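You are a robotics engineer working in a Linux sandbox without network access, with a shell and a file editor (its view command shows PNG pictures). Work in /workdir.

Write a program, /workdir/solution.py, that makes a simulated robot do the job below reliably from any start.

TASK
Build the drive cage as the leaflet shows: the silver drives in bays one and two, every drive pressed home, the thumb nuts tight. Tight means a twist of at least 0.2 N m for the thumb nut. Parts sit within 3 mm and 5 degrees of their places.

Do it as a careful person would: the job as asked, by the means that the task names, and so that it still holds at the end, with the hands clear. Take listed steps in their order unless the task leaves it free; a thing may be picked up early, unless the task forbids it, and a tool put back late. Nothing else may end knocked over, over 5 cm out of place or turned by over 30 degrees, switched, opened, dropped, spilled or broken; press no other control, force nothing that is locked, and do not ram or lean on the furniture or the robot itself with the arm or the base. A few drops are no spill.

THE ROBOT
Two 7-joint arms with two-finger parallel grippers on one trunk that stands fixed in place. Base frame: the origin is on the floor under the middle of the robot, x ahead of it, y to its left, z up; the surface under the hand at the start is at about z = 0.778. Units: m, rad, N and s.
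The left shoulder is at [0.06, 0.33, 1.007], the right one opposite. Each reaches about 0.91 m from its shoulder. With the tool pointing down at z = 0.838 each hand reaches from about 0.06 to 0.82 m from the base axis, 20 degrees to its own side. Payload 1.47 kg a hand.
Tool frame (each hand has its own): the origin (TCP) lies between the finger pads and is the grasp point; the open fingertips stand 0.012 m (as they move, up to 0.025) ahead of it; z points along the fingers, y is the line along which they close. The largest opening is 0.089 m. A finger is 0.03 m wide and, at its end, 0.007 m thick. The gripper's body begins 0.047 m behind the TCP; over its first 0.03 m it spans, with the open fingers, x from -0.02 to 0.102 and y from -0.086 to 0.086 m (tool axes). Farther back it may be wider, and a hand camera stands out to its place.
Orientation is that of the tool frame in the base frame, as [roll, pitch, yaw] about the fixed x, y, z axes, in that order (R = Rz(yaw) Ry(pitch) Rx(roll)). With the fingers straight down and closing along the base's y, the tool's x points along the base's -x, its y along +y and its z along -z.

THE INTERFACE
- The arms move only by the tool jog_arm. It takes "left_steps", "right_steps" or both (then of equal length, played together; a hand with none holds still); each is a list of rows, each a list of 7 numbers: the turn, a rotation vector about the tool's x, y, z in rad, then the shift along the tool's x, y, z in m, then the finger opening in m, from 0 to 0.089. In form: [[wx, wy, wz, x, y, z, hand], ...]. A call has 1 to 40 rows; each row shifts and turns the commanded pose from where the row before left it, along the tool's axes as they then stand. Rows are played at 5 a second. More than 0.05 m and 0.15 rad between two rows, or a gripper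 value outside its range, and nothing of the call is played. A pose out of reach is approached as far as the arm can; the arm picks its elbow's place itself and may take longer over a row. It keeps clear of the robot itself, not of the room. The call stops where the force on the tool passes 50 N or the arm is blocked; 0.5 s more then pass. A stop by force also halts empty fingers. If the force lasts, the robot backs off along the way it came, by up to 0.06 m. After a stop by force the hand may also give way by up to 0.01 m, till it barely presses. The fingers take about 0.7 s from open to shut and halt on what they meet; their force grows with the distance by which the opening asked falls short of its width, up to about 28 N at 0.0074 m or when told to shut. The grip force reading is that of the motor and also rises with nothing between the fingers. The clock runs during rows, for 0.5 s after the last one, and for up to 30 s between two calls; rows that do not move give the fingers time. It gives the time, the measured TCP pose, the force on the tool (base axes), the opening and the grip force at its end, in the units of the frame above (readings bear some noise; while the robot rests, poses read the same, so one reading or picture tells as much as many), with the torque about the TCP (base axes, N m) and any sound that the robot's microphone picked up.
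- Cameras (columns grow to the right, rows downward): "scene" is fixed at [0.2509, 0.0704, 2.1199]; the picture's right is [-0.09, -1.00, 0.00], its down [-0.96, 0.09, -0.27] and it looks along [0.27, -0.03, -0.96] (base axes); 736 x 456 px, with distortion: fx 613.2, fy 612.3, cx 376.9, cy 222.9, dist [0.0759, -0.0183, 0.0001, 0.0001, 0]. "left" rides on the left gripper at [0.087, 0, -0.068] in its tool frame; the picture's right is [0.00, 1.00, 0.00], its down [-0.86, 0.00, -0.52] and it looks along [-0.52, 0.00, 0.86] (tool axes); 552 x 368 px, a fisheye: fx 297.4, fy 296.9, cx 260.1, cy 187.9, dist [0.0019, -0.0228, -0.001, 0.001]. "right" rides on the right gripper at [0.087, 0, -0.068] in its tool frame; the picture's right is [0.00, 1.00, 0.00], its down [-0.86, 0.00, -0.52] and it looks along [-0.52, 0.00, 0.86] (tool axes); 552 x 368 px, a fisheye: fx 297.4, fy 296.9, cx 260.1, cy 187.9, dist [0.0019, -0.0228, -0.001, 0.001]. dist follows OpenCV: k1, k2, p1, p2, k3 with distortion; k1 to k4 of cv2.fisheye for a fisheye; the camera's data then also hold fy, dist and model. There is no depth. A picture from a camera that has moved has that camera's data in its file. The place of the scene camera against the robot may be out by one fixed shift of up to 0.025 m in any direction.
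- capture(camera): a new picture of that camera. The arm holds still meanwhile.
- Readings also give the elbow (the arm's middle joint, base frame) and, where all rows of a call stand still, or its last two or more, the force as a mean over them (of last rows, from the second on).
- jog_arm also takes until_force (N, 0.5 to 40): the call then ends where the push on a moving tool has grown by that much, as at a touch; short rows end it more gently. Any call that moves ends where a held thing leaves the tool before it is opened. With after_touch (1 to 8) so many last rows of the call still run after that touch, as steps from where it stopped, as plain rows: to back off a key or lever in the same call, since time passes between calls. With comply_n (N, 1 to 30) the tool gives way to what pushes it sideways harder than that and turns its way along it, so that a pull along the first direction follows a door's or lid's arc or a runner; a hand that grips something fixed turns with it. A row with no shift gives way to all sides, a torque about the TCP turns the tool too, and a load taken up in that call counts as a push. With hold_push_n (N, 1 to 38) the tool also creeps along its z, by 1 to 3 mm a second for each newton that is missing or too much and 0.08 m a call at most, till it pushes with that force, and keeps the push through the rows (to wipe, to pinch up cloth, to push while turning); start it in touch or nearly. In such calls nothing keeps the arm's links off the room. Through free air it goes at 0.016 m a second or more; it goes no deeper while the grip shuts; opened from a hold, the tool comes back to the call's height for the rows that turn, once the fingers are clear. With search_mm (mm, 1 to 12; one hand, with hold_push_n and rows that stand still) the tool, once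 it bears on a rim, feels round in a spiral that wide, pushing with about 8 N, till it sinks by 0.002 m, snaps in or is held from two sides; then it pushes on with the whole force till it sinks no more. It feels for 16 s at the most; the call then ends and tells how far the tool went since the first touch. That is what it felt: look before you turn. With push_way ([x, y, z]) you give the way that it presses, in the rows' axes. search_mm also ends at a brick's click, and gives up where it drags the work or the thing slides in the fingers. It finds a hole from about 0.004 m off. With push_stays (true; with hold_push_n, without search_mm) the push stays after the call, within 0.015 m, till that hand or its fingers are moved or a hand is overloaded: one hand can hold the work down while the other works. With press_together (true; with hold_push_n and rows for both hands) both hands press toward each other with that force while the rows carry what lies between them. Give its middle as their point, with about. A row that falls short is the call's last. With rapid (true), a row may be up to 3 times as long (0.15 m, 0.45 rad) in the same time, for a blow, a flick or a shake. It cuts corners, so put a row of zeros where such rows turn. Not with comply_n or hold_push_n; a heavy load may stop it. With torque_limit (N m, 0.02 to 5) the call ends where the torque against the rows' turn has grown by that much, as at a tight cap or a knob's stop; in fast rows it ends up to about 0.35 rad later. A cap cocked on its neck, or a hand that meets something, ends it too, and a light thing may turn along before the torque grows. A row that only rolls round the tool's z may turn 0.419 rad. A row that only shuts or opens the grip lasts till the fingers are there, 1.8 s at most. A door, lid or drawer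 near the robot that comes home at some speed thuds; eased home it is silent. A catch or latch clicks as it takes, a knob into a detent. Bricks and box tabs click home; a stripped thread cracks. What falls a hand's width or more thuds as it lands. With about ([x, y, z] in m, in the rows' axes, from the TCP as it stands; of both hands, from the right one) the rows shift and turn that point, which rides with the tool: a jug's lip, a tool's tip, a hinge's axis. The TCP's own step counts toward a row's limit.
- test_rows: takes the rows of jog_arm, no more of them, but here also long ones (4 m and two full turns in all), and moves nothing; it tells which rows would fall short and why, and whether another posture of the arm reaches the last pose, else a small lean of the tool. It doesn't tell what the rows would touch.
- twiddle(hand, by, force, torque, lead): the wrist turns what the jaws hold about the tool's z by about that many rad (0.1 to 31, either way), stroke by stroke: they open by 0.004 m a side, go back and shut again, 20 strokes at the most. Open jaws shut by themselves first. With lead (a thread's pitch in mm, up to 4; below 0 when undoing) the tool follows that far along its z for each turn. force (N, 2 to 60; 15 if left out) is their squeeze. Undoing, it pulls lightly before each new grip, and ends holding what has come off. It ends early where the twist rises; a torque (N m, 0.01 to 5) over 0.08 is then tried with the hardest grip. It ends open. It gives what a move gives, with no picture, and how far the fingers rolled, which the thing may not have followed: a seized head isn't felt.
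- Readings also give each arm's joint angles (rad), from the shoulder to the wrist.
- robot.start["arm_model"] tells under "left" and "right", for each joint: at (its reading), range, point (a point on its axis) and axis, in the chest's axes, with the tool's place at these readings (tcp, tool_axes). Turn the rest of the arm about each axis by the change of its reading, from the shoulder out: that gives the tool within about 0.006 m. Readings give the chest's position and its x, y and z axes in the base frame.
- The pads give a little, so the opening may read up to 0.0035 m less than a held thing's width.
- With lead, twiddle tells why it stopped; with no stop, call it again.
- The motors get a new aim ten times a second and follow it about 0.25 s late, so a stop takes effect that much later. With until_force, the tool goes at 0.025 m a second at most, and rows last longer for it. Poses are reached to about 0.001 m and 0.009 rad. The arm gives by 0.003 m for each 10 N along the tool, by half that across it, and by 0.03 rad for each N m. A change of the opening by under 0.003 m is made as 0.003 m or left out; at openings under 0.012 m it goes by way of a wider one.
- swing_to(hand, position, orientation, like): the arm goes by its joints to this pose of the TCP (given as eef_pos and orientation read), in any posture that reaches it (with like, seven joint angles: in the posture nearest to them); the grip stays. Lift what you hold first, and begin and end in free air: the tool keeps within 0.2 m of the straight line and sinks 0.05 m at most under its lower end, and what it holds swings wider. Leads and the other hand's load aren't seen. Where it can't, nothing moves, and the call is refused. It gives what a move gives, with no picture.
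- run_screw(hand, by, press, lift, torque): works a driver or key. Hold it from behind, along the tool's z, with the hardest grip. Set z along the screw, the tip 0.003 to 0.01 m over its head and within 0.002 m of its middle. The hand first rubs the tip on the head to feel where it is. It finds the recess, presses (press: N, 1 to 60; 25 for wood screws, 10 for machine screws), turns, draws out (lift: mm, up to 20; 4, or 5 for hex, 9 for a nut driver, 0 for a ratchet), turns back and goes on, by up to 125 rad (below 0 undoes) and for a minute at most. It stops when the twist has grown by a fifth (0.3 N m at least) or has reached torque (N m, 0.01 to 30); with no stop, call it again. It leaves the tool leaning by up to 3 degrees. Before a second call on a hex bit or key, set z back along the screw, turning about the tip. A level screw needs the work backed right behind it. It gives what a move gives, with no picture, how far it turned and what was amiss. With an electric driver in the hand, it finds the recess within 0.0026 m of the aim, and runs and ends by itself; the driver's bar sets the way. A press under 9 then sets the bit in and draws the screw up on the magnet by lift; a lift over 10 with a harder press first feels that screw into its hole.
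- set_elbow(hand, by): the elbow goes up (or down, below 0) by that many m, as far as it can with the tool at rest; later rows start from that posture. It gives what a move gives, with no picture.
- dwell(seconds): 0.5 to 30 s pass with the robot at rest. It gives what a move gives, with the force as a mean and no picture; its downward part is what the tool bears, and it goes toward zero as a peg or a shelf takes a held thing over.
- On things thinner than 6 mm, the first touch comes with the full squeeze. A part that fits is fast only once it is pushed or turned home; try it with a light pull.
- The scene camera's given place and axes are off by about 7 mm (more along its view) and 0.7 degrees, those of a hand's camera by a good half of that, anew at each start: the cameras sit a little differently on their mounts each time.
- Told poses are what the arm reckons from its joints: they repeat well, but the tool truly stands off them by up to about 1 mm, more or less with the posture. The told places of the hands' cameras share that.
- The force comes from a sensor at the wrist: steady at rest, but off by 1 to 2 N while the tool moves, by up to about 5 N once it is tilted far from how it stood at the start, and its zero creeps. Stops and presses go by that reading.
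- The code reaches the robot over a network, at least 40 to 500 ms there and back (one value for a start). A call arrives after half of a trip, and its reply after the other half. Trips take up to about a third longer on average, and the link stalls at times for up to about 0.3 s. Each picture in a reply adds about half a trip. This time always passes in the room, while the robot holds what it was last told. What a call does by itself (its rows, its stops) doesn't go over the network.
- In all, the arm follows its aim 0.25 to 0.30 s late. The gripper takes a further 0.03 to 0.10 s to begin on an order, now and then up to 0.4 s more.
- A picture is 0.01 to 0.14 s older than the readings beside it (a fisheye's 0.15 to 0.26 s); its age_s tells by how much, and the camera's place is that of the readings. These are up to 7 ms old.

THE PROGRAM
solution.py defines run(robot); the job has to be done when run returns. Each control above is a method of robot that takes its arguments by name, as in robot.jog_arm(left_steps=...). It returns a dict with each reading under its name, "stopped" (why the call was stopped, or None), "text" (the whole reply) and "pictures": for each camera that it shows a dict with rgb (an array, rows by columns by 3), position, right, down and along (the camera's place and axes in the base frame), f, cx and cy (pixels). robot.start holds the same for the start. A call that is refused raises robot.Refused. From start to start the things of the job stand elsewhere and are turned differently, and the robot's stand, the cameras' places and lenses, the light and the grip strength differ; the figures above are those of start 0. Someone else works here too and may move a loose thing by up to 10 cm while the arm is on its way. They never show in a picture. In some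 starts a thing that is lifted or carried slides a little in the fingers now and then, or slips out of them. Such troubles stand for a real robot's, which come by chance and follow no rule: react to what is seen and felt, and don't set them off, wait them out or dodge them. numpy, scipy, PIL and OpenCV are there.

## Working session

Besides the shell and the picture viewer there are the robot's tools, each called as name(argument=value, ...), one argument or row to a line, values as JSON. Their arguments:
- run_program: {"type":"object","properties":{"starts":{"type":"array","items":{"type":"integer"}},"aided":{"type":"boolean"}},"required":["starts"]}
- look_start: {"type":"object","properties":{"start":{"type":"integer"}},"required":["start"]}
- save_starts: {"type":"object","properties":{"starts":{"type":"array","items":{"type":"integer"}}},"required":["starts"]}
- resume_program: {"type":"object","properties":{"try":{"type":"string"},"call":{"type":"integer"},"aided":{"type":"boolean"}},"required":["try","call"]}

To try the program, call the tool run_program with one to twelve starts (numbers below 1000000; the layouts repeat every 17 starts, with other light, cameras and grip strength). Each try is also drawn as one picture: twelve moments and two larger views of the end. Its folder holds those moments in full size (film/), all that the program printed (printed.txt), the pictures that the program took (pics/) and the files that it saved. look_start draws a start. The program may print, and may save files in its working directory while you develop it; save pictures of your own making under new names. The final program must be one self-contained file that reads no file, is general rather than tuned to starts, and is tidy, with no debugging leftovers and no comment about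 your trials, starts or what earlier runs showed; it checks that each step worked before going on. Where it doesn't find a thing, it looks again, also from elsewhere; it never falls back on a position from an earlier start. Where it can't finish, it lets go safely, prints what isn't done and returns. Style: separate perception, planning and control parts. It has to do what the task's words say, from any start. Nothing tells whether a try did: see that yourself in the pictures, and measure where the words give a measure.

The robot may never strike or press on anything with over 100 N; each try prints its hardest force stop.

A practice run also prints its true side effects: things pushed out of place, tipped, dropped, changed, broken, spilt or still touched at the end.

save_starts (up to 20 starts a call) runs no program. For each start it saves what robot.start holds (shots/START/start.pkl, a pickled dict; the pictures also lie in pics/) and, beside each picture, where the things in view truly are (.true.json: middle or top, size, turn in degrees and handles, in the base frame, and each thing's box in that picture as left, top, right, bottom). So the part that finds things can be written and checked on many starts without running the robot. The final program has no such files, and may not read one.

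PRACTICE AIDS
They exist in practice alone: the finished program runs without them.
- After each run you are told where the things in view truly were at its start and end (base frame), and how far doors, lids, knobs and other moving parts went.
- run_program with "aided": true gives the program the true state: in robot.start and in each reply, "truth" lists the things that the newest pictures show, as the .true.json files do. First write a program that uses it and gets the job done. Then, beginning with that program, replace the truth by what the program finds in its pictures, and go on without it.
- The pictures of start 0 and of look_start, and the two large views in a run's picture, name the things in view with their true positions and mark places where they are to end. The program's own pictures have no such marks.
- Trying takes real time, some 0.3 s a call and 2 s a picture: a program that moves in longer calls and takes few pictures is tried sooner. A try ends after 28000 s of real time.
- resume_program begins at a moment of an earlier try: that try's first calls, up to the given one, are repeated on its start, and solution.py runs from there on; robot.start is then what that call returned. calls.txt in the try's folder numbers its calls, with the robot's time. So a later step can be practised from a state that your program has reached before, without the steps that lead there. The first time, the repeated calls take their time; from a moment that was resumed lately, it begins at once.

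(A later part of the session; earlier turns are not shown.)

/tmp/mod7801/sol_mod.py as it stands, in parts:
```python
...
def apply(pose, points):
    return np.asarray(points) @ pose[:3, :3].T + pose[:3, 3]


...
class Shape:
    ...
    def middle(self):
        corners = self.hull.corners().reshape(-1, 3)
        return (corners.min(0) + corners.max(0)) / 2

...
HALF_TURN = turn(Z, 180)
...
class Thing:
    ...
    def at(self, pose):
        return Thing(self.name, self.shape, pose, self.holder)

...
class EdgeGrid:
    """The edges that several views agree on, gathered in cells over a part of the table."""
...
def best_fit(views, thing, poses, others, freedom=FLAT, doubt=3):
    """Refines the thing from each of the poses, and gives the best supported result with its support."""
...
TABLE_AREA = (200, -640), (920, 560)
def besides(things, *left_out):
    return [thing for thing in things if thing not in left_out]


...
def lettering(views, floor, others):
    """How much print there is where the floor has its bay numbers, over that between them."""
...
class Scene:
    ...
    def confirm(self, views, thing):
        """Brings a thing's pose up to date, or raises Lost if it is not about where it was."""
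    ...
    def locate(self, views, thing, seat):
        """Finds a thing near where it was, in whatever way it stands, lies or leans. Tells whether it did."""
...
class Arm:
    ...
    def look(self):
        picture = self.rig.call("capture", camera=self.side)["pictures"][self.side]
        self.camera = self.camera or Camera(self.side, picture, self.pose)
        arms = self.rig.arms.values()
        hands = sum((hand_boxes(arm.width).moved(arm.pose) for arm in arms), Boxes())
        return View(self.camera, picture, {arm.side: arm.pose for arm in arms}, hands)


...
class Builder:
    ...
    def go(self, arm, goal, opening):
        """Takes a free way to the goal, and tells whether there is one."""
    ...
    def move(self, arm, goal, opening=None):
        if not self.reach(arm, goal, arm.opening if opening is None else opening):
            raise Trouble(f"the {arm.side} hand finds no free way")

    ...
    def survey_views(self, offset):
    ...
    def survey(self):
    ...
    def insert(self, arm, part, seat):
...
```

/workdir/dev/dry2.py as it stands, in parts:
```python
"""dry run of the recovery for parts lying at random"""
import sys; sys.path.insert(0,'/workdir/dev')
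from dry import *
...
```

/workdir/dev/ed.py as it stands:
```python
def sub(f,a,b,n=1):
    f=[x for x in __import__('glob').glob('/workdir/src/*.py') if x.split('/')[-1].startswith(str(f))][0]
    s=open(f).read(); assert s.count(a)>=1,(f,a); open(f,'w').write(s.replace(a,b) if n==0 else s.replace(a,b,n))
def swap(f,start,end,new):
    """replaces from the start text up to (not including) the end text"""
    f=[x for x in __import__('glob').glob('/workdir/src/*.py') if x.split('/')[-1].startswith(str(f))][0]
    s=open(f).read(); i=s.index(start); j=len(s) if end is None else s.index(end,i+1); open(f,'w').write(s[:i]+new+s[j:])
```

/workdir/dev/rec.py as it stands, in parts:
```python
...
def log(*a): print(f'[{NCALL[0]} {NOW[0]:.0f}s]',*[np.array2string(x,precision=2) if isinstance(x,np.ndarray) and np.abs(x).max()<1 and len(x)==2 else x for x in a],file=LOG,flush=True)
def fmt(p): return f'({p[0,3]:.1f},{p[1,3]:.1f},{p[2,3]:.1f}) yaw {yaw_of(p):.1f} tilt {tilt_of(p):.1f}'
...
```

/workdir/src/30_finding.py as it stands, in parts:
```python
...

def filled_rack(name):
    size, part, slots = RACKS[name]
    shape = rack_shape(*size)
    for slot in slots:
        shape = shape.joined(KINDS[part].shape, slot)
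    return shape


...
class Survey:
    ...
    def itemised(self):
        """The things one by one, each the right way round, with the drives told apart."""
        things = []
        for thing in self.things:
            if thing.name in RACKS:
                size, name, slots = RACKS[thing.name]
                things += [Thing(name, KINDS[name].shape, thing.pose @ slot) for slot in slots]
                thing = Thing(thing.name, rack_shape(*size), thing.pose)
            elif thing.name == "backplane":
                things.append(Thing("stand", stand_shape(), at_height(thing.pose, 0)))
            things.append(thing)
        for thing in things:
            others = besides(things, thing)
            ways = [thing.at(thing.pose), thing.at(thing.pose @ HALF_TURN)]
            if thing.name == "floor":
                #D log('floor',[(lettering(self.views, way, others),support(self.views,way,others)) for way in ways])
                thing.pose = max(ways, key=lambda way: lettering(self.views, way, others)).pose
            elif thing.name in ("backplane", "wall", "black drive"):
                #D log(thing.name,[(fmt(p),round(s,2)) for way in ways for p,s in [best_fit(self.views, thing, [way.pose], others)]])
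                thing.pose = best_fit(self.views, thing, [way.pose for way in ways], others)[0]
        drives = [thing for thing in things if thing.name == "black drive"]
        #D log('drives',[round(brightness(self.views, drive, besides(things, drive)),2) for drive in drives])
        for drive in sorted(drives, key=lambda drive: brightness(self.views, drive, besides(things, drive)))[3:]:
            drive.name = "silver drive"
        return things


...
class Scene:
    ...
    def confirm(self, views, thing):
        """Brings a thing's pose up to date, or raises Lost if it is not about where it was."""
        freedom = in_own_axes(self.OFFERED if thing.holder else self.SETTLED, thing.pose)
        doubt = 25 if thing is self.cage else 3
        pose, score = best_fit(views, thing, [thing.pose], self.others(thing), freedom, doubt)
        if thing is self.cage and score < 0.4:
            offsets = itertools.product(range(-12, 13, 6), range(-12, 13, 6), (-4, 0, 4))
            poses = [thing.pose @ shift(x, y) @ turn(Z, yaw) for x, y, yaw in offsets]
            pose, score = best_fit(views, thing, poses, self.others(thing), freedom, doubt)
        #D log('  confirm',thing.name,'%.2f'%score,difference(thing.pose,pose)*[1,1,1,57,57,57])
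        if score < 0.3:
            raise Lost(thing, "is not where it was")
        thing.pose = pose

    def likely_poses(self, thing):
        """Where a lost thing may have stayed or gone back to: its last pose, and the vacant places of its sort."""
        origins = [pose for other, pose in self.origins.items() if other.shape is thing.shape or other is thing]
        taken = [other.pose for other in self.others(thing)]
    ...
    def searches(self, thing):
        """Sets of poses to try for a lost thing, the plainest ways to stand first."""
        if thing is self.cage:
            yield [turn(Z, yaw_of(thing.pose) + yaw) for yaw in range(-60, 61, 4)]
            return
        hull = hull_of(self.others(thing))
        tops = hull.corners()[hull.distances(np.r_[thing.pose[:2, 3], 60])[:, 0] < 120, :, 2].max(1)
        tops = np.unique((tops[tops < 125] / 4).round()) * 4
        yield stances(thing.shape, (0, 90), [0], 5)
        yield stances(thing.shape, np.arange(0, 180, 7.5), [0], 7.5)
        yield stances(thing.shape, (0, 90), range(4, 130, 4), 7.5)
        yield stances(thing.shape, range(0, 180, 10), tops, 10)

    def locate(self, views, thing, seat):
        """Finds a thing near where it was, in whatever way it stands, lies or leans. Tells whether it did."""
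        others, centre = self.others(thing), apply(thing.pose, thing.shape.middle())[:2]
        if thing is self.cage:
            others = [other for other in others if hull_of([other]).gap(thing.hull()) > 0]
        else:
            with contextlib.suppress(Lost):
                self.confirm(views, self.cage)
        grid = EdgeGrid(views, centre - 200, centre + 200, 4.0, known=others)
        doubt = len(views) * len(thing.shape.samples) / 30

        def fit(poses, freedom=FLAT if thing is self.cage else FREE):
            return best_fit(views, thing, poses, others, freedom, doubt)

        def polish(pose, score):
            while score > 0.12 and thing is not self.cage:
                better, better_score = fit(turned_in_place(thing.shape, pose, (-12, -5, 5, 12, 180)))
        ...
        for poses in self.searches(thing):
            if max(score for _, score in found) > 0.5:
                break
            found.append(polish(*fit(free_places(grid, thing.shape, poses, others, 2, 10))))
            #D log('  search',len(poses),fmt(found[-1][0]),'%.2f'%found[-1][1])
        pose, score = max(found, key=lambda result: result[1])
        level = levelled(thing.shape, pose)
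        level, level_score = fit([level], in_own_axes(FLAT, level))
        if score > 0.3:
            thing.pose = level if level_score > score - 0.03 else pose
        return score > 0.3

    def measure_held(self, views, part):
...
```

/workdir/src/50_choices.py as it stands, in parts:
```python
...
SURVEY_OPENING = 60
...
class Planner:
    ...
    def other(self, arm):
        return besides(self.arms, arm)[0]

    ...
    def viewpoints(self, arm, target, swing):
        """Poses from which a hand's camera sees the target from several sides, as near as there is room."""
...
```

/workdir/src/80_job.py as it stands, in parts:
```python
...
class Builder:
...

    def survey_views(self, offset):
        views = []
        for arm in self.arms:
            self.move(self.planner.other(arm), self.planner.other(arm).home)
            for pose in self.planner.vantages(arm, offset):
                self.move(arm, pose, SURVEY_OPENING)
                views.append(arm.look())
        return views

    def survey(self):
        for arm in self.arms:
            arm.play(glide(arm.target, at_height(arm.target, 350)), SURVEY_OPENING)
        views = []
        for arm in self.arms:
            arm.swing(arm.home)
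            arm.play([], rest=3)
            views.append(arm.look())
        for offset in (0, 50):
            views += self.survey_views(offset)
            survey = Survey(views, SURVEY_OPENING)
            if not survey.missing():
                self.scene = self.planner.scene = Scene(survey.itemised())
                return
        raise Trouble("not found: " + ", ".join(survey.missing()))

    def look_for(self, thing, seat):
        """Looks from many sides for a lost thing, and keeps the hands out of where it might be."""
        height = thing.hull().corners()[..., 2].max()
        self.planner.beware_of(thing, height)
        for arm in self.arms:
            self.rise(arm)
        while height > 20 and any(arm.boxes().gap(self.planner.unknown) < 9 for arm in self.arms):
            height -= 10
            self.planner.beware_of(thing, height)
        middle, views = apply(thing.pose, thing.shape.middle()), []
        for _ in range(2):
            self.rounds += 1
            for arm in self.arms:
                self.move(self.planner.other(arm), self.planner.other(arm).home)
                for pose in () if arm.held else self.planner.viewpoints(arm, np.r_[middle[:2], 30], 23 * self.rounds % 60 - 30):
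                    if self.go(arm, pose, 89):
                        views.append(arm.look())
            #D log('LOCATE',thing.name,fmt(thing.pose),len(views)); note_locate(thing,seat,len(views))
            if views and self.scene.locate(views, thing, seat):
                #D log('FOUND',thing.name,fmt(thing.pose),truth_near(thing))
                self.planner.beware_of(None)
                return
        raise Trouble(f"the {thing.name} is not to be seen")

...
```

```bash
cd /workdir && cat src/60_control.py; cat dev/build.py dev/rec.py dev/drop.py dev/exp_nut.py dev/ev.sh dev/ed.py
```

```text
# ----------------------------------------------------------------------------
# Control: the robot's calls
# ----------------------------------------------------------------------------

class Arm:
    """One arm with its gripper and camera. target is the pose last commanded, pose the one measured."""

    SLIDE = 14

    def __init__(self, rig, side):
        self.rig, self.side, self.held, self.camera = rig, side, None, None
        self.outward = 1 if side == "left" else -1
        self.home = tool_pose((300, 40 + 420 * self.outward, 290))
        self.read(rig.robot.start)
        self.target, self.opening = self.pose, min(self.width, 89.0)
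        self.kinematics = Kinematics(rig.robot.start, side)

    def read(self, reply):
        value = lambda name: np.array(reply[f"{self.side}_{name}"], float)
        rotation = Rotation.from_euler("xyz", value("orientation")).as_matrix()
        self.pose = make_pose(rotation, value("eef_pos") * 1000 - TABLE_HEIGHT * Z)
        self.width, self.joints = float(value("width")) * 1000, value("joint angles")
        self.force = value("wrist_force")

    def body(self):
        """Boxes round the hand and what it holds, in the tool frame."""
        return hand_boxes(self.width) + self.load()

    def load(self):
        """Boxes round the held part, and round where it would be if it slid down in the fingers."""
        if self.held is None:
            return Boxes()
        return self.held.hull().moved([shift(), shift(*-self.SLIDE * self.target[2, :3])])

    def hold(self, part, grip):
        self.held, part.holder, part.pose = part, self.side, inverse(grip.pose)

    def part_with(self):
        """Counts the held part as no longer in this hand."""
        part, self.held = self.held, None
        part.holder, part.pose = None, self.pose @ part.pose
        return part

    def boxes(self):
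        return self.body().moved(self.pose) + self.kinematics.links(self.joints)

    def play(self, poses, opening=None, rest=0, **options):
        """Leads the tool through the poses and then rests for some rows. Tells why it stopped, if it did."""
        if opening is not None:
            self.opening = float(np.clip(opening, 0, 89))
        poses = [self.target, *poses]
        poses += poses[-1:] * rest
        changes = [difference(a, b) for a, b in zip(poses, poses[1:])]
        rows = [[*change[3:].tolist(), *(change[:3] / 1000).tolist(), self.opening / 1000] for change in changes]
        stopped = None
        for first in range(0, len(rows), 40):
            stopped = self.rig.call("jog_arm", **{f"{self.side}_steps": rows[first:first + 40]}, **options)["stopped"]
            if stopped:
                break
        self.target = poses[-1]
        distance, angle = apart(self.target, self.pose)
        if stopped or distance > 6 or (rest > 1 and angle > 0.8):
            #D if not stopped and not options: log('  resync',self.side,'%.1f %.1f'%(distance,angle))
            self.target = self.pose
        elif rest > 1 and distance > 1.5:
            #D if not options: log('  sync',self.side,'%.1f %.1f'%(distance,angle))
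            self.target = make_pose(self.target[:3, :3], self.pose[:3, 3])
        if self.held is not None and (self.width < self.opening + 1 or "left the tool" in (stopped or "")):
            raise Lost(self.part_with(), f"slipped out of the {self.side} hand")
        return stopped

    def feel_in(self, reach):
        """Feels round with a part that bears on a rim, and lets it sink where it finds its way."""
        self.play([], rest=40, hold_push_n=6, search_mm=reach, push_way=(-self.pose[2, :3]).tolist())
        self.target = self.pose

    def swing(self, pose):
        """Goes by the joints to a pose, where the elbow ends upright."""
        self.rig.call("swing_to", hand=self.side, like=self.kinematics.solve(pose).tolist(),
                      position=((pose[:3, 3] + TABLE_HEIGHT * Z) / 1000).tolist(),
                      orientation=Rotation.from_matrix(pose[:3, :3]).as_euler("xyz").tolist())
        #D if apart(pose,self.pose)[0]>2: log('  swing err',self.side,apart(pose,self.pose))
        self.target = pose if apart(pose, self.pose)[0] < 6 else self.pose

    def raise_elbow(self):
        self.rig.call("set_elbow", hand=self.side, by=0.15)
        self.target = self.pose

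    def roll(self, end, opening, **options):
        """Turns the tool about its fingers' line, till the wrist stands so many rad clockwise from its middle."""
        tool, _, axes = self.kinematics.forward(self.joints)
        angle = end - self.joints[6] * np.sign(axes[6] @ tool[:3, 2])
        count = int(abs(angle) / 0.4) + 1
        return self.play([self.target @ turn(Z, np.degrees(angle) * step / count) for step in range(1, count + 1)],
                         opening, **options)

    def twiddle(self, **arguments):
        """Tells whether the twist rose to the torque asked for."""
        self.rig.call("twiddle", hand=self.side, **arguments)
        self.target, self.opening = self.pose, self.width
        return "rose to the torque" in self.rig.text

    def look(self):
        picture = self.rig.call("capture", camera=self.side)["pictures"][self.side]
        self.camera = self.camera or Camera(self.side, picture, self.pose)
        arms = self.rig.arms.values()
        hands = sum((hand_boxes(arm.width).moved(arm.pose) for arm in arms), Boxes())
        return View(self.camera, picture, {arm.side: arm.pose for arm in arms}, hands)


class Rig:
    """The robot with both arms, which take their readings from every reply."""

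    def __init__(self, robot):
        self.robot, self.text = robot, ""
        self.arms = {side: Arm(self, side) for side in ("left", "right")}

    def heard(self):
        """The sounds in the last reply."""
        return [line for line in self.text.splitlines() if line.startswith("heard")]

    def call(self, name, **arguments):
        try:
            reply = getattr(self.robot, name)(**arguments)
        except self.robot.Refused as refusal:
            raise Trouble(f"{name} was refused: {refusal}") from refusal
        for arm in self.arms.values():
            if f"{arm.side}_eef_pos" in reply:
                arm.read(reply)
        self.text = reply["text"]
        return reply
import glob,sys,re
def source(debug=False):
    s=''.join(open(f).read() for f in sorted(glob.glob('/workdir/src/*.py')))
    return re.sub(r'(?m)^( *)#D (.*\n)', r'\1\2' if debug else '', s)
if __name__=='__main__':
    s=source(len(sys.argv)>1)
    for extra in sys.argv[1:]: s+='\n\n'+open(extra).read()
    open('/workdir/solution.py','w').write(s); compile(s,'solution.py','exec'); print(len(s.splitlines()),'lines')
import pickle as _pickle, time as _time, os as _os
np.set_printoptions(precision=1,suppress=True,linewidth=200)
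LOG=open('log.txt','w'); REC={'shots':[]}; NCALL=[0]; NOW=[0]; T0=_time.time(); BUILDER=[]
def log(*a): print(f'[{NCALL[0]} {NOW[0]:.0f}s]',*[np.array2string(x,precision=2) if isinstance(x,np.ndarray) and np.abs(x).max()<1 and len(x)==2 else x for x in a],file=LOG,flush=True)
def fmt(p): return f'({p[0,3]:.1f},{p[1,3]:.1f},{p[2,3]:.1f}) yaw {yaw_of(p):.1f} tilt {tilt_of(p):.1f}'
_call=Rig.call
def call(self,name,**a):
    NCALL[0]+=1
    r=_call(self,name,**a); NOW[0]=r.get('t',NOW[0]); self.reply=r
    for l in r['text'].splitlines():
        if 'heard' in l: log('    ',l[:80])
    if r.get('stopped') and 'as much as was asked' not in r['stopped']: log('     STOP',r['stopped'][:110])
    if name=='capture':
        B=BUILDER[-1] if BUILDER else None
        REC['shots'].append(dict(n=NCALL[0],side=a['camera'],tools={k:m.pose for k,m in self.arms.items()},widths={k:m.width for k,m in self.arms.items()},joints={k:m.joints for k,m in self.arms.items()},mounts={k:m.camera and m.camera.pose for k,m in self.arms.items()},truth=r.get('truth'),
            things=B and B.scene and [(t.name,t.pose,t.holder) for t in B.scene.things],fitted=B and B.scene and list(getattr(B.scene,'fitted',[]))))
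        _pickle.dump(REC,open('rec.pkl','wb'))
    return r
Rig.call=call
def truth_near(thing):
    key={'floor':'floor','wall':'wall','silver drive':'flash','black drive':'disk','nut':'nut'}.get(thing.name,thing.name)
    m=apply(thing.pose,thing.shape.middle()); T=[(np.array(t['centre'])*1e3-778*Z,t['yaw'],t['tilt']) for s in REC['shots'][-12:] for t in s['truth'] or [] if key in t['name']]
    return 'middle',m,'truth',min(T,key=lambda t:np.linalg.norm(t[0]-m),default=None)
def note_locate(thing,hints,count):
    REC.setdefault('locates',[]).append(dict(index=BUILDER[-1].scene.things.index(thing),hints=hints,ns=[s['n'] for s in REC['shots'][len(REC['shots'])-count:]])); _pickle.dump(REC,open('rec.pkl','wb'))
_init=Builder.__init__
def init(self,robot): _init(self,robot); BUILDER.append(self)
Builder.__init__=init
_run=run
def run(robot):
    log('env',_os.cpu_count(),_os.environ.get('OMP_NUM_THREADS'),_os.environ.get('OPENBLAS_NUM_THREADS'))
    try: _run(robot)
    except Exception:
        import traceback; log(traceback.format_exc()); print('EXC',traceback.format_exc().splitlines()[-1])
    log('real %.0f cpu %.0f'%(_time.time()-T0,_time.process_time()))
# test of the recovery: lets parts fall on purpose somewhere on their carry
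_rng=np.random.default_rng(int.from_bytes(_os.urandom(4),'little')); DROPPED=set()
CHANCE={'floor':0.1,'backplane':0.2,'wall':0.2,'divider':0.3,'silver drive':0.3,'black drive':0.3,'cover':0.4,'nut':0.4}
_play=Arm.play
def play(self,poses,opening=None,rest=0,**o):
    poses=list(poses)
    if self.held is not None and len(poses)>12 and not o and id(self.held) not in DROPPED:
        DROPPED.add(id(self.held))
        if _rng.random()<CHANCE[self.held.name]:
            k=int(_rng.integers(1,len(poses)-2)); log('TEST DROP',self.held.name,k,len(poses),fmt(poses[k]@self.held.pose))
            if k>36: _play(self,poses[:k-30]); poses=poses[k-30:]; k=30
            ps=[self.target,*poses[:k+3]]; ch=[difference(a,b) for a,b in zip(ps,ps[1:])]
            rows=[[*c[3:].tolist(),*(c[:3]/1000).tolist(),0.0 if i<k else (self.width+7)/1000] for i,c in enumerate(ch)]
            self.rig.call('jog_arm',**{self.side+'_steps':rows}); self.target=self.pose; self.opening=min(self.width,89)
            raise Lost(self.part_with(),'was let fall as a test')
    return _play(self,poses,opening,rest,**o)
Arm.play=play
def build(self):
    self.survey(); self.persist(self.set_floor)
    self.screw_down=lambda *a:log('ON THE ROD')
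    for k,(name,seat) in enumerate(LEAFLET[-4:]):
        part=min(self.scene.named(name), key=lambda part: apart(part.pose, self.scene.cage.pose)[0])
        grip=Grip(shift(z=1.5)@turn(Y,135)@shift(15,0,-fingertip(25)),25)
        grips=[Grip(shift(z=1.5)@turn(Y,180-a)@shift(s*15,0,-fingertip(25)),25) for a in (45,-45) for s in (1,-1)]
        picks=[p for arm in self.arms for g in grips for sy in KINDS['nut'].symmetries for p in [self.planner.reach_for(arm,part,g,part.pose@sy@g.pose)] if p]
        picks.sort(key=lambda p:self.planner.strain(p.arm,p.joints)); done=False
        for pick in picks:
            arm=pick.arm; held=inverse(pick.grip.pose); sp=Space(arm.kinematics,hand_boxes(37),self.planner.obstacles(part)+self.planner.at_home[self.planner.other(arm)],2)
            for yaw,sg in itertools.product(range(0,360,30),(1,-1)):
                pose=shift(*part.pose[:2,3],50 if k%2 else 23)@turn(Z,yaw)@turn(Y,sg*(140 if k%2 else 90))@shift(z=-8.5)@pick.grip.pose
                if sp.admits(pose,raised(pose,30)) is not None: done=True; break
            if done: break
        if not done: log('no way to spoil'); continue
        try:
            self.move(self.planner.other(arm),self.planner.other(arm).home)
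            self.take(part,pick); self.move(arm,raised(pose,30)); arm.play(glide(arm.target,pose,5),rest=2); self.let_go(arm,12); log('TEST DROP',fmt(part.pose))
        except Trouble as e: log('TROUBLE in setup',e)
        self.look_for(part,None)
        try: self.persist(self.fit,part,seat)
        except Trouble as e: log('TROUBLE gave up',e); self.retire(); self.scene.things.remove(part) if part in self.scene.things else 0
Builder.build=build
#!/bin/bash
# events of runs: dev/ev.sh 028 [starts]
p=$1; shift
for r in $( [ $# -gt 0 ] && for s in "$@"; do echo runs/${p}_start$s; done || ls -d runs/${p}_start*); do echo "== $r $(tail -1 $r/log.txt)"
grep -E "TEST DROP|TROUBLE|FOUND|HAND OVER|STOP|  search |  hint |True$|heard: [^s]" $r/log.txt | grep -v "enter .*True$" | sed -E 's/ yaw / y/g; s/ tilt / t/g; s/\.[0-9]\b//g; s/array//g; s/[ ]+/ /g; s/ [0-9]+s\]/]/; s/.(middle|truth).,//g' | uniq -f1 | cut -c1-170; done
def sub(f,a,b,n=1):
    f=[x for x in __import__('glob').glob('/workdir/src/*.py') if x.split('/')[-1].startswith(str(f))][0]
    s=open(f).read(); assert s.count(a)>=1,(f,a); open(f,'w').write(s.replace(a,b) if n==0 else s.replace(a,b,n))
def swap(f,start,end,new):
    """replaces from the start text up to (not including) the end text"""
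    f=[x for x in __import__('glob').glob('/workdir/src/*.py') if x.split('/')[-1].startswith(str(f))][0]
    s=open(f).read(); i=s.index(start); j=len(s) if end is None else s.index(end,i+1); open(f,'w').write(s[:i]+new+s[j:])
```

```bash
cd /workdir && ls runs | tail -12; cat runs/038_start3/log.txt | cut -c1-200 | sed -n 1,80p; cat runs/038_start3/calls.txt | sed -n 40,70p | cut -c1-200
```

```text
036_start0
037_start58
037_start59
037_start63
037_start66
037_start67
037_start72
037_start73
037_start74
038_start0
038_start3
038_start9
[0 0s] env 2 1 1
[9 16s]   straighten left 0.9 [-0.4 -0.6  0.2  2.4  0.1  1.2 -0.3]
[11 19s]   move left (440.9,331.0,237.4) yaw -0.0 tilt 167.8 12 rows 2.6s err 0.2 [-0.1 -0.5  0.1  2.4  0.1  1.  -0.1]
[13 23s]   move left (564.1,415.0,239.2) yaw 30.0 tilt 164.8 9 rows 1.5s err 0.4 [-0.3 -0.1  0.1  2.1 -0.1  0.9  0.4]
[15 26s]   move left (666.5,301.0,240.5) yaw -0.0 tilt 154.8 10 rows 1.4s err 0.3 [-0.2  0.1  0.2  1.9 -0.1  0.7  0.1]
[17 34s]   move left (671.9,101.0,254.3) yaw -0.0 tilt 131.8 28 rows 2.9s err 0.5 [ 0.2  0.2  0.2  1.9 -1.   0.4  1.2]
[19 39s]   move left (626.5,41.0,240.5) yaw -0.0 tilt 154.8 18 rows 2.1s err 0.7 [ 0.2  0.3  0.4  1.7 -0.4  0.8  0.8]
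[21 45s]   move left (533.5,39.8,217.1) yaw 70.0 tilt 169.8 21 rows 2.4s err 0.4 [ 0.4  0.3  0.3  1.6 -0.3  1.3  1.9]
[23 50s]   move left (408.4,31.0,239.2) yaw -0.0 tilt 164.8 18 rows 1.9s err 0.8 [ 0.4 -0.2  0.3  2.2 -0.1  1.   0.8]
[25 56s]   move left (535.3,80.9,217.1) yaw -70.0 tilt 169.8 23 rows 2.5s err 0.8 [ 0.3  0.1  0.1  1.9  0.1  1.  -0.8]
[27 60s]   straighten left 0.8 [-0.  -0.7 -0.1  2.4 -0.1  1.4 -0.4]
[29 63s]   move left (300.0,460.0,290.0) yaw 0.0 tilt 180.0 18 rows 2.9s err 0.1 [-0.3 -0.7 -0.1  2.4 -0.1  1.5 -0.4]
[30 66s]   move right (440.6,-330.1,237.5) yaw -0.0 tilt 167.8 8 rows 1.4s err 0.4 [-0.2 -0.5  0.1  2.4  0.1  1.  -0.1]
[32 70s]   move right (564.3,-414.2,239.3) yaw -30.0 tilt 164.8 10 rows 1.4s err 0.8 [-0.3 -0.1  0.2  2.  -0.1  0.9  0.4]
[34 74s]   move right (666.1,-300.1,240.6) yaw -0.0 tilt 154.8 11 rows 1.5s err 0.5 [-0.2  0.1  0.3  1.9 -0.1  0.7  0.1]
[36 81s]   move right (671.5,-100.1,254.3) yaw -0.0 tilt 131.8 29 rows 2.9s err 1.0 [ 0.2  0.2  0.2  1.9 -1.   0.4  1.2]
[38 87s]   move right (626.1,-40.1,240.6) yaw -0.0 tilt 154.8 19 rows 2.0s err 1.1 [ 0.2  0.3  0.4  1.7 -0.5  0.8  0.8]
[40 93s]   move right (534.1,-39.2,217.3) yaw -70.0 tilt 169.8 22 rows 2.2s err 1.2 [ 0.4  0.3  0.3  1.6 -0.3  1.3  2. ]
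[42 98s]   move right (408.1,-30.1,239.3) yaw -0.0 tilt 164.8 18 rows 2.1s err 0.7 [ 0.4 -0.2  0.4  2.2 -0.1  1.   0.8]
[44 104s]   move right (534.4,-80.9,217.3) yaw 70.0 tilt 169.8 24 rows 2.3s err 0.3 [ 0.3  0.1  0.1  1.9  0.1  1.  -0.8]
[45 104s] survey wall rack (729.0,-244.6,-0.0) yaw 90.0 tilt 0.0 0.41
[45 104s] survey divider rack (590.6,194.2,-0.0) yaw 89.9 tilt 0.0 0.53
[45 104s] survey drive rack (715.9,193.8,0.0) yaw 89.8 tilt 0.0 0.49
[45 104s] survey floor (611.6,-55.4,-0.0) yaw 90.8 tilt 0.0 0.55
[45 104s] survey cover (626.2,-438.6,0.0) yaw 30.6 tilt 0.0 0.57
[45 104s] survey backplane (755.0,-40.3,10.0) yaw -90.0 tilt 0.0 0.63
[45 104s] survey leaflet (808.2,20.2,0.0) yaw -90.4 tilt 0.0 0.51
[45 104s] survey nut (530.1,-260.2,-0.0) yaw 0.1 tilt 0.0 0.71
[45 104s] survey nut (582.6,-252.9,-0.0) yaw -2.2 tilt 0.0 0.71
[45 104s] survey nut (424.2,-268.6,0.0) yaw 2.9 tilt 0.0 0.70
[45 104s] survey nut (535.7,-167.2,0.0) yaw 1.6 tilt 0.0 0.69
[45 104s] wall [('(755.7,-244.9,4.0) yaw 90.0 tilt 0.0', np.float64(0.46)), ('(755.6,-245.0,4.0) yaw -90.1 tilt 0.0', np.float64(0.34))]
[45 104s] wall [('(703.7,-244.8,4.0) yaw -90.0 tilt 0.0', np.float64(0.57)), ('(703.9,-244.8,4.0) yaw 90.0 tilt 0.0', np.float64(0.36))]
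[45 104s] black drive [('(714.9,102.3,4.0) yaw 90.0 tilt 0.0', np.float64(0.49)), ('(714.9,102.2,4.0) yaw -90.1 tilt 0.0', np.float64(0.71))]
[45 104s] black drive [('(715.0,148.1,4.0) yaw 90.2 tilt 0.0', np.float64(0.6)), ('(715.0,148.1,4.0) yaw -89.8 tilt 0.0', np.float64(0.65))]
[45 104s] black drive [('(715.0,194.0,4.0) yaw 90.1 tilt 0.0', np.float64(0.52)), ('(715.0,194.0,4.0) yaw -90.0 tilt 0.0', np.float64(0.75))]
[45 104s] black drive [('(715.0,240.0,4.0) yaw 90.1 tilt 0.0', np.float64(0.52)), ('(715.1,240.1,4.0) yaw -90.0 tilt 0.0', np.float64(0.75))]
[45 104s] black drive [('(715.2,285.9,4.0) yaw 90.1 tilt 0.0', np.float64(0.63)), ('(715.2,286.0,4.0) yaw -90.0 tilt 0.0', np.float64(0.73))]
[45 104s] floor [(np.float32(3.60482), np.float64(0.7245895185385628)), (np.float32(0.86478424), np.float64(0.7215195062241366))]
[45 104s] backplane [('(755.0,-40.3,10.0) yaw -89.9 tilt 0.0', np.float64(0.63)), ('(755.0,-40.3,10.0) yaw 90.0 tilt 0.0', np.float64(0.5))]
[45 104s] drives [np.float32(0.83), np.float32(1.94), np.float32(0.82), np.float32(0.73), np.float32(1.93)]
[45 104s] SITE (612.0,-55.9,-0.0) yaw 90.8 tilt 0.0 -> (420.0,0.0,0.0) yaw -90.0 tilt 0.0
[46 132s]   move right (570.9,-122.4,167.0) yaw -31.7 tilt 180.0 23 rows 9.4s err 0.4 [ 0.4  0.3 -0.   1.7  0.   1.1  0.9]
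[47 132s]   confirm floor 0.69 [ 0.1  0.2 -0.8 -0.1  0.  -0. ]
[48 136s]   at [-0.6 -0.3  0.4] False
[50 139s]   grip floor 4.8 [-1.3 -0.8 -0.1]
[52 148s]      STOP stopped in row 31 (right hand): the held thing left the tool; the commanded pose is now the measured one
[52 148s] TROUBLE the floor slipped out of the right hand
[55 158s]   move right (300.0,-380.0,290.0) yaw 0.0 tilt 180.0 22 rows 2.4s err 0.7 [-0.  -0.8 -0.1  2.4 -0.1  1.5 -0.1]
[55 158s]   straighten left 0.9 [-0.3 -0.7 -0.1  2.4 -0.1  1.5 -0.4]
[57 167s]   move left (503.0,22.7,167.3) yaw -75.6 tilt 130.8 31 rows 4.0s err 0.5 [ 0.1  0.6  0.3  1.4  0.5  1.6 -1.2]
[58 167s]   straighten left 0.6 [ 0.1  0.6  0.3  1.4  0.5  1.6 -1.2]
[60 174s]   move left (434.4,120.6,157.1) yaw -13.7 tilt 127.1 20 rows 3.4s err 0.3 [ 0.2 -0.2 -0.1  2.5  1.2  1.  -1.1]
[63 188s]   move left (370.7,112.4,170.8) yaw 150.1 tilt 149.7 57 rows 6.6s err 0.6 [ 0.2 -0.3  0.1  2.4  0.6  1.1  2.6]
[66 205s]   move left (316.8,13.6,194.7) yaw 172.9 tilt 176.4 74 rows 7.5s err 0.6 [ 0.9 -0.2  0.   2.3 -0.1  1.1 -2.3]
[68 212s]   move left (414.0,-66.5,194.7) yaw -67.1 tilt 176.4 25 rows 2.7s err 0.5 [ 0.9  0.2 -0.1  1.7 -0.   1.3 -0.3]
[70 216s]   move left (342.3,-54.5,194.7) yaw -127.1 tilt 176.4 13 rows 1.7s err 0.4 [ 0.9  0.   0.1  2.  -0.1  1.1 -1.2]
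[72 223s]   move left (393.3,66.6,197.8) yaw -97.1 tilt 138.6 25 rows 2.9s err 0.7 [ 0.6 -0.3 -0.3  2.5  0.8  0.9 -1.8]
[74 226s]   straighten left 1.1 [ 0.5 -0.5 -0.3  2.6  0.6  1.  -1.5]
[76 234s]   move left (300.0,460.0,290.0) yaw 0.0 tilt 180.0 38 rows 5.3s err 0.5 [-0.5 -0.7  0.   2.4  0.   1.5 -0.5]
[76 234s]   no way right (503.7,-24.6,166.5) yaw 75.8 tilt 130.9
[76 234s]   no way right (430.3,-120.5,156.3) yaw 14.0 tilt 127.2
[76 234s]   no way right (374.9,-107.5,173.2) yaw -150.6 tilt 149.9
[76 234s]   straighten right 0.9 [-0.  -0.8 -0.1  2.4 -0.1  1.5 -0.1]
[78 244s]   move right (321.2,-9.3,197.2) yaw -173.1 tilt 175.9 37 rows 4.0s err 0.5 [ 0.8 -0.2  0.1  2.3 -0.   1.1 -2.3]
[80 250s]   move right (412.7,65.3,197.2) yaw 66.9 tilt 175.9 25 rows 2.5s err 0.3 [ 0.8  0.2  0.1  1.7 -0.   1.3 -0.3]
[82 255s]   move right (345.4,54.5,197.2) yaw 126.9 tilt 175.9 14 rows 1.7s err 0.6 [ 0.8  0.   0.2  2.  -0.1  1.2 -1.2]
[84 261s]   move right (394.5,-68.2,196.4) yaw 96.8 tilt 139.1 23 rows 2.3s err 0.4 [ 0.5 -0.3 -0.1  2.4  0.8  1.  -1.8]
[85 261s] LOCATE floor (388.6,1.3,26.9) yaw -132.8 tilt 0.3 11
[85 261s]   hint floor (611.7,-55.7,-0.0) yaw 90.4 tilt 0.0 0.05
[85 261s]   search 31 (524.8,8.8,0.0) yaw -118.0 tilt 0.0 0.61
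[85 261s] FOUND floor (524.8,8.8,0.0) yaw -118.0 tilt 0.0 ('middle', array([524.8,   8.8,  65. ]), 'truth', (array([525.,  10.,  65.]), 62.0, 0))
[85 261s] SITE (524.8,8.8,0.0) yaw -118.0 tilt 0.0 -> (420.0,0.0,0.0) yaw -90.0 tilt 0.0
[86 272s]   move right (530.9,-69.2,167.0) yaw 4.4 tilt 180.0 36 rows 3.9s err 0.3 [ 0.6  0.2 -0.1  1.8  0.   1.1  0.4]
[87 272s]   confirm floor 0.66 [-0.7  0.3 -0.7  0.1  0.1 -0.1]
[88 277s]   at [ 0.3 -0.6  1.3] False
[90 279s]   grip floor 4.8 [-0.1 -0.6 -0.4]
[92 285s]   move right (462.0,-66.0,152.0) yaw 32.5 tilt 180.0 7 rows 2.3s err 1.3 [0.6 0.1 0.  2.1 0.  1.  0. ]
[95 293s]   sync right 1.6 0.5
[95 293s] no way to spoil
40 92.8 s jog_arm
41 93.0 s capture
42 98.0 s jog_arm
43 98.2 s capture
44 104.5 s jog_arm
45 104.7 s capture
46 132.0 s jog_arm
47 132.2 s capture
48 136.2 s jog_arm
49 137.2 s jog_arm
50 138.7 s jog_arm
51 140.8 s jog_arm
52 147.9 s jog_arm
53 148.8 s jog_arm
54 152.2 s jog_arm
55 157.9 s jog_arm
56 159.2 s swing_to
57 166.7 s jog_arm
58 166.9 s capture
59 168.5 s swing_to
60 173.8 s jog_arm
61 174.0 s capture
62 183.0 s jog_arm
63 187.8 s jog_arm
64 187.9 s capture
65 196.9 s jog_arm
66 205.1 s jog_arm
67 205.3 s capture
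68 211.7 s jog_arm
69 211.9 s capture
70 216.0 s jog_arm
```

```bash
cd /workdir && grep -h -B1 -A14 "slipped out" runs/03[3-8]_start*/log.txt | grep -E "slipped|LOCATE|FOUND|STOP" | cut -c1-220 | head -80
```

```text
[665 1542s]      STOP stopped in row 12 (right hand): the held thing left the tool; the commanded pose is now the measured one
[665 1542s] TROUBLE the nut slipped out of the right hand
[390 860s]      STOP stopped in row 20 (left hand): the held thing left the tool; the commanded pose is now the measured one
[390 860s] TROUBLE the divider slipped out of the left hand
[589 1277s]      STOP stopped in row 10 (left hand): the held thing left the tool; the commanded pose is now the measured one
[589 1277s] TROUBLE the silver drive slipped out of the left hand
[204 559s]      STOP stopped in row 21 (left hand): the held thing left the tool; the commanded pose is now the measured one
[204 559s] TROUBLE the divider slipped out of the left hand
[353 978s]      STOP stopped in row 7 (left hand): the held thing left the tool; the commanded pose is now the measured one
[353 978s] TROUBLE the divider slipped out of the left hand
[401 1126s]      STOP stopped in row 11 (left hand): the held thing left the tool; the commanded pose is now the measured one
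[401 1126s] TROUBLE the divider slipped out of the left hand
[741 2014s]      STOP stopped in row 22 (right hand): the held thing left the tool; the commanded pose is now the measured one
[741 2014s] TROUBLE the nut slipped out of the right hand
[204 448s]      STOP stopped in row 8 (left hand): the held thing left the tool; the commanded pose is now the measured one
[204 448s] TROUBLE the divider slipped out of the left hand
[52 148s]      STOP stopped in row 31 (right hand): the held thing left the tool; the commanded pose is now the measured one
[52 148s] TROUBLE the floor slipped out of the right hand
```

```bash
cd /workdir && cp -r src /tmp/src_v4 && cat > /tmp/e1.py <<'EOF'
import sys; sys.path.insert(0,'/workdir/dev')
from ed import *
sub(30,'''def filled_rack(name):''','''def right_way_round(views, floor, others):
    """Of the floor's pose and its half turn, the one that has the bay numbers where they belong."""
    #D log('floor',[lettering(views, floor.at(pose), others) for pose in (floor.pose, floor.pose @ HALF_TURN)])
    return max((floor.pose, floor.pose @ HALF_TURN), key=lambda pose: lettering(views, floor.at(pose), others))


def filled_rack(name):''')
swap(30,'''            others = besides(things, thing)
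            ways = ''','''        drives = [thing''','''            others, ways = besides(things, thing), [thing.pose, thing.pose @ HALF_TURN]
            if thing.name == "floor":
                thing.pose = right_way_round(self.views, thing, others)
            elif thing.name in ("backplane", "wall", "black drive"):
                #D log(thing.name,[(fmt(p),round(s,2)) for way in ways for p,s in [best_fit(self.views, thing, [way], others)]])
                thing.pose = best_fit(self.views, thing, ways, others)[0]
''')
sub(30,"for yaw in range(-60, 61, 4)]","for yaw in range(-88, 91, 4)]")
sub(30,'''    def locate(self, views, thing, seat):
        """Finds a thing near where it was, in whatever way it stands, lies or leans. Tells whether it did."""
        others, centre = self.others(thing), apply(thing.pose, thing.shape.middle())[:2]
''','''    def locate(self, views, thing, seat, area):
        """Finds a thing within an area, in whatever way it stands, lies or leans. Tells whether it did."""
        others = self.others(thing)
''')
sub(30,"EdgeGrid(views, centre - 200, centre + 200, 4.0, known=others)","EdgeGrid(views, *area, 4.0, known=others)")
sub(30,'''        if score > 0.3:
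            thing.pose = level if level_score > score - 0.03 else pose
        return score > 0.3
''','''        if score < 0.3:
            return False
        thing.pose = level if level_score > score - 0.03 else pose
        if thing is self.cage and not self.fitted:
            thing.pose = right_way_round(views, thing, others)
        return True
''')
swap(80,"    def survey_views(self, offset):","    def survey(self):",'''    def look_from(self, viewpoints, opening, *arguments):
        """Takes a picture at each of the viewpoints that an empty hand can get to."""
        views = []
        for arm in self.arms:
            self.move(self.planner.other(arm), self.planner.other(arm).home)
            for pose in () if arm.held else viewpoints(arm, *arguments):
                if self.go(arm, pose, opening):
                    views.append(arm.look())
        return views

''')
sub(80,"views += self.survey_views(offset)","views += self.look_from(self.planner.vantages, SURVEY_OPENING, offset)")
swap(80,'''        middle, views = apply(thing.pose''','''            #D log('LOCATE\'''','''        middle, views = apply(thing.pose, thing.shape.middle())[:2], []
        for area in [(middle - 200, middle + 200)] * 2 + [TABLE_AREA]:
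            self.rounds += 1
            if area is TABLE_AREA:
                views = self.look_from(self.planner.vantages, 89, 23 * self.rounds % 60)
            else:
                views += self.look_from(self.planner.viewpoints, 89, np.r_[middle, 30], 23 * self.rounds % 60 - 30)
''')
sub(80,"self.scene.locate(views, thing, seat)","self.scene.locate(views, thing, seat, area)")
sub(80,'''            floor.pose = site
''','''            floor.pose = site
            self.scene.confirm([picks[0].arm.look()], floor)
''')
sub(80,'''        """Looks from many sides for a lost thing, and keeps the hands out of where it might be."""''','''        """Looks from many sides for a lost thing, then all over the table, with the hands out of where it might be."""''')
EOF
python3 /tmp/e1.py && python3 dev/build.py dev/rec.py && cat dev/loc.py dev/dry2.py | head -120
```

```text
2215 lines
"""replays recorded locates: loc.py run-glob"""
import sys; sys.path.insert(0,'/workdir/dev')
from off import *
import sol_mod as M
for run in sorted(sum((glob.glob('runs/'+g) for g in sys.argv[1:]),[])):
    R=load(run)
    for c in R.get('locates',[]):
        if c['ns'][0]<40 or len(c['ns'])>30 or len(c['ns'])<4 or c['ns'][-1]-c['ns'][0]>90: continue
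        V,sc,S=state(R,*c['ns']); th=sc.things[c['index']]; first=[s for s in R['shots'] if s['things']][0]['things']
        sc.origins={(th if n==th.name and apart(p,th.pose)[0]<1e-9 else Thing(n,shape_of(n),p)):p for n,p,_ in first}
        L=[]; M.log=lambda *a:L.append(a); t=time.time(); ok=sc.locate(V,th,c['hints'] if not isinstance(c['hints'],list) else None)
        key={'silver drive':'flash','black drive':'disk'}.get(th.name,th.name); m=apply(th.pose,th.shape.middle())
        T=[(np.array(t['centre'])*1e3-778*Z,t['yaw'],t['tilt']) for s in S for t in s['truth'] or [] if key in t['name']]; T=min(T,key=lambda t:np.linalg.norm(t[0]-m),default=None)
        print(run[5:],c['ns'][-1],th.name,len(V),ok,[a[-1] for a in L],m.round(),'t%.0f'%tilt_of(th.pose),T and ((T[0]-m).round(),T[2]),'%.0fs'%(time.time()-t),flush=True)
"""dry run of the recovery for parts lying at random"""
import sys; sys.path.insert(0,'/workdir/dev')
from dry import *
rng=np.random.default_rng(int(sys.argv[1])); names=sys.argv[3:] 
for it in range(int(sys.argv[2])):
    S=pickle.load(open('dev/scenes.pkl','rb')); n=rng.choice(list(S)); run=f'runs/xxx_start{n}'; L=[]; M.log=lambda *a:L.append(a); M.print=lambda *a:0
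    B=builder(run,[Thing(a,shape_of(a),p) for a,p in S[n]]); sc=B.scene; sc.cage.pose=B.planner.site()
    k=rng.choice([i for i,(n,_) in enumerate(LEAFLET) if not names or n.split()[-1] in names]); near=lambda n:min(sc.named(n),key=lambda p:apart(p.pose,sc.cage.pose)[0])
    for n,seat in LEAFLET[:k]: sc.absorb(near(n),seat)
    n,seat=LEAFLET[k]; part=near(n); a,b=part.pose[:2,3].copy(),sc.cage.pose[:2,3]
    S=stances(part.shape,(0,90),[0],180)
    if n in('cover','backplane'): S=[s for s in S if s[2,2]<-0.9]
    if n=='cover': S=[s for s in stances(part.shape,(28.5,-28.5),[0],180) if s[2,2]<-0.5 and abs(s[2,1])>0.1]
    if n=='nut': S=[s for s in S if s[2,2]<0.5]
    if n in('wall','divider'): S=[s for s in S if abs(s[2,1 if n=='wall' else 0])>0.9]
    while True:
        p=turn(Z,rng.uniform(0,360))@S[rng.integers(len(S))]; m=apply(p,part.shape.middle())
        p=shift(*(a+(b-a)*rng.uniform()+rng.normal(0,50,2)-m[:2]))@p
        if part.shape.hull.moved(p).gap(hull_of(sc.others(part)))>1: break
    part.pose=p; t=time.time()
    r=''
    for _ in range(3):
        try: B.fit(part,seat); r+='ok'; break
        except Trouble as e: r+=str(e)+'; '; pass
    print(run[9:],n,p[2,:3].round(),apply(p,part.shape.middle()).round(),'gap %.0f'%part.shape.hull.moved(p).gap(hull_of(sc.others(part))),r,'%.0fs'%(time.time()-t),[' '.join(map(str,a[2:])) for a in L if a[0]=='PART'],[a[1:] for a in L if a[0]=='HAND OVER'],flush=True)
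```

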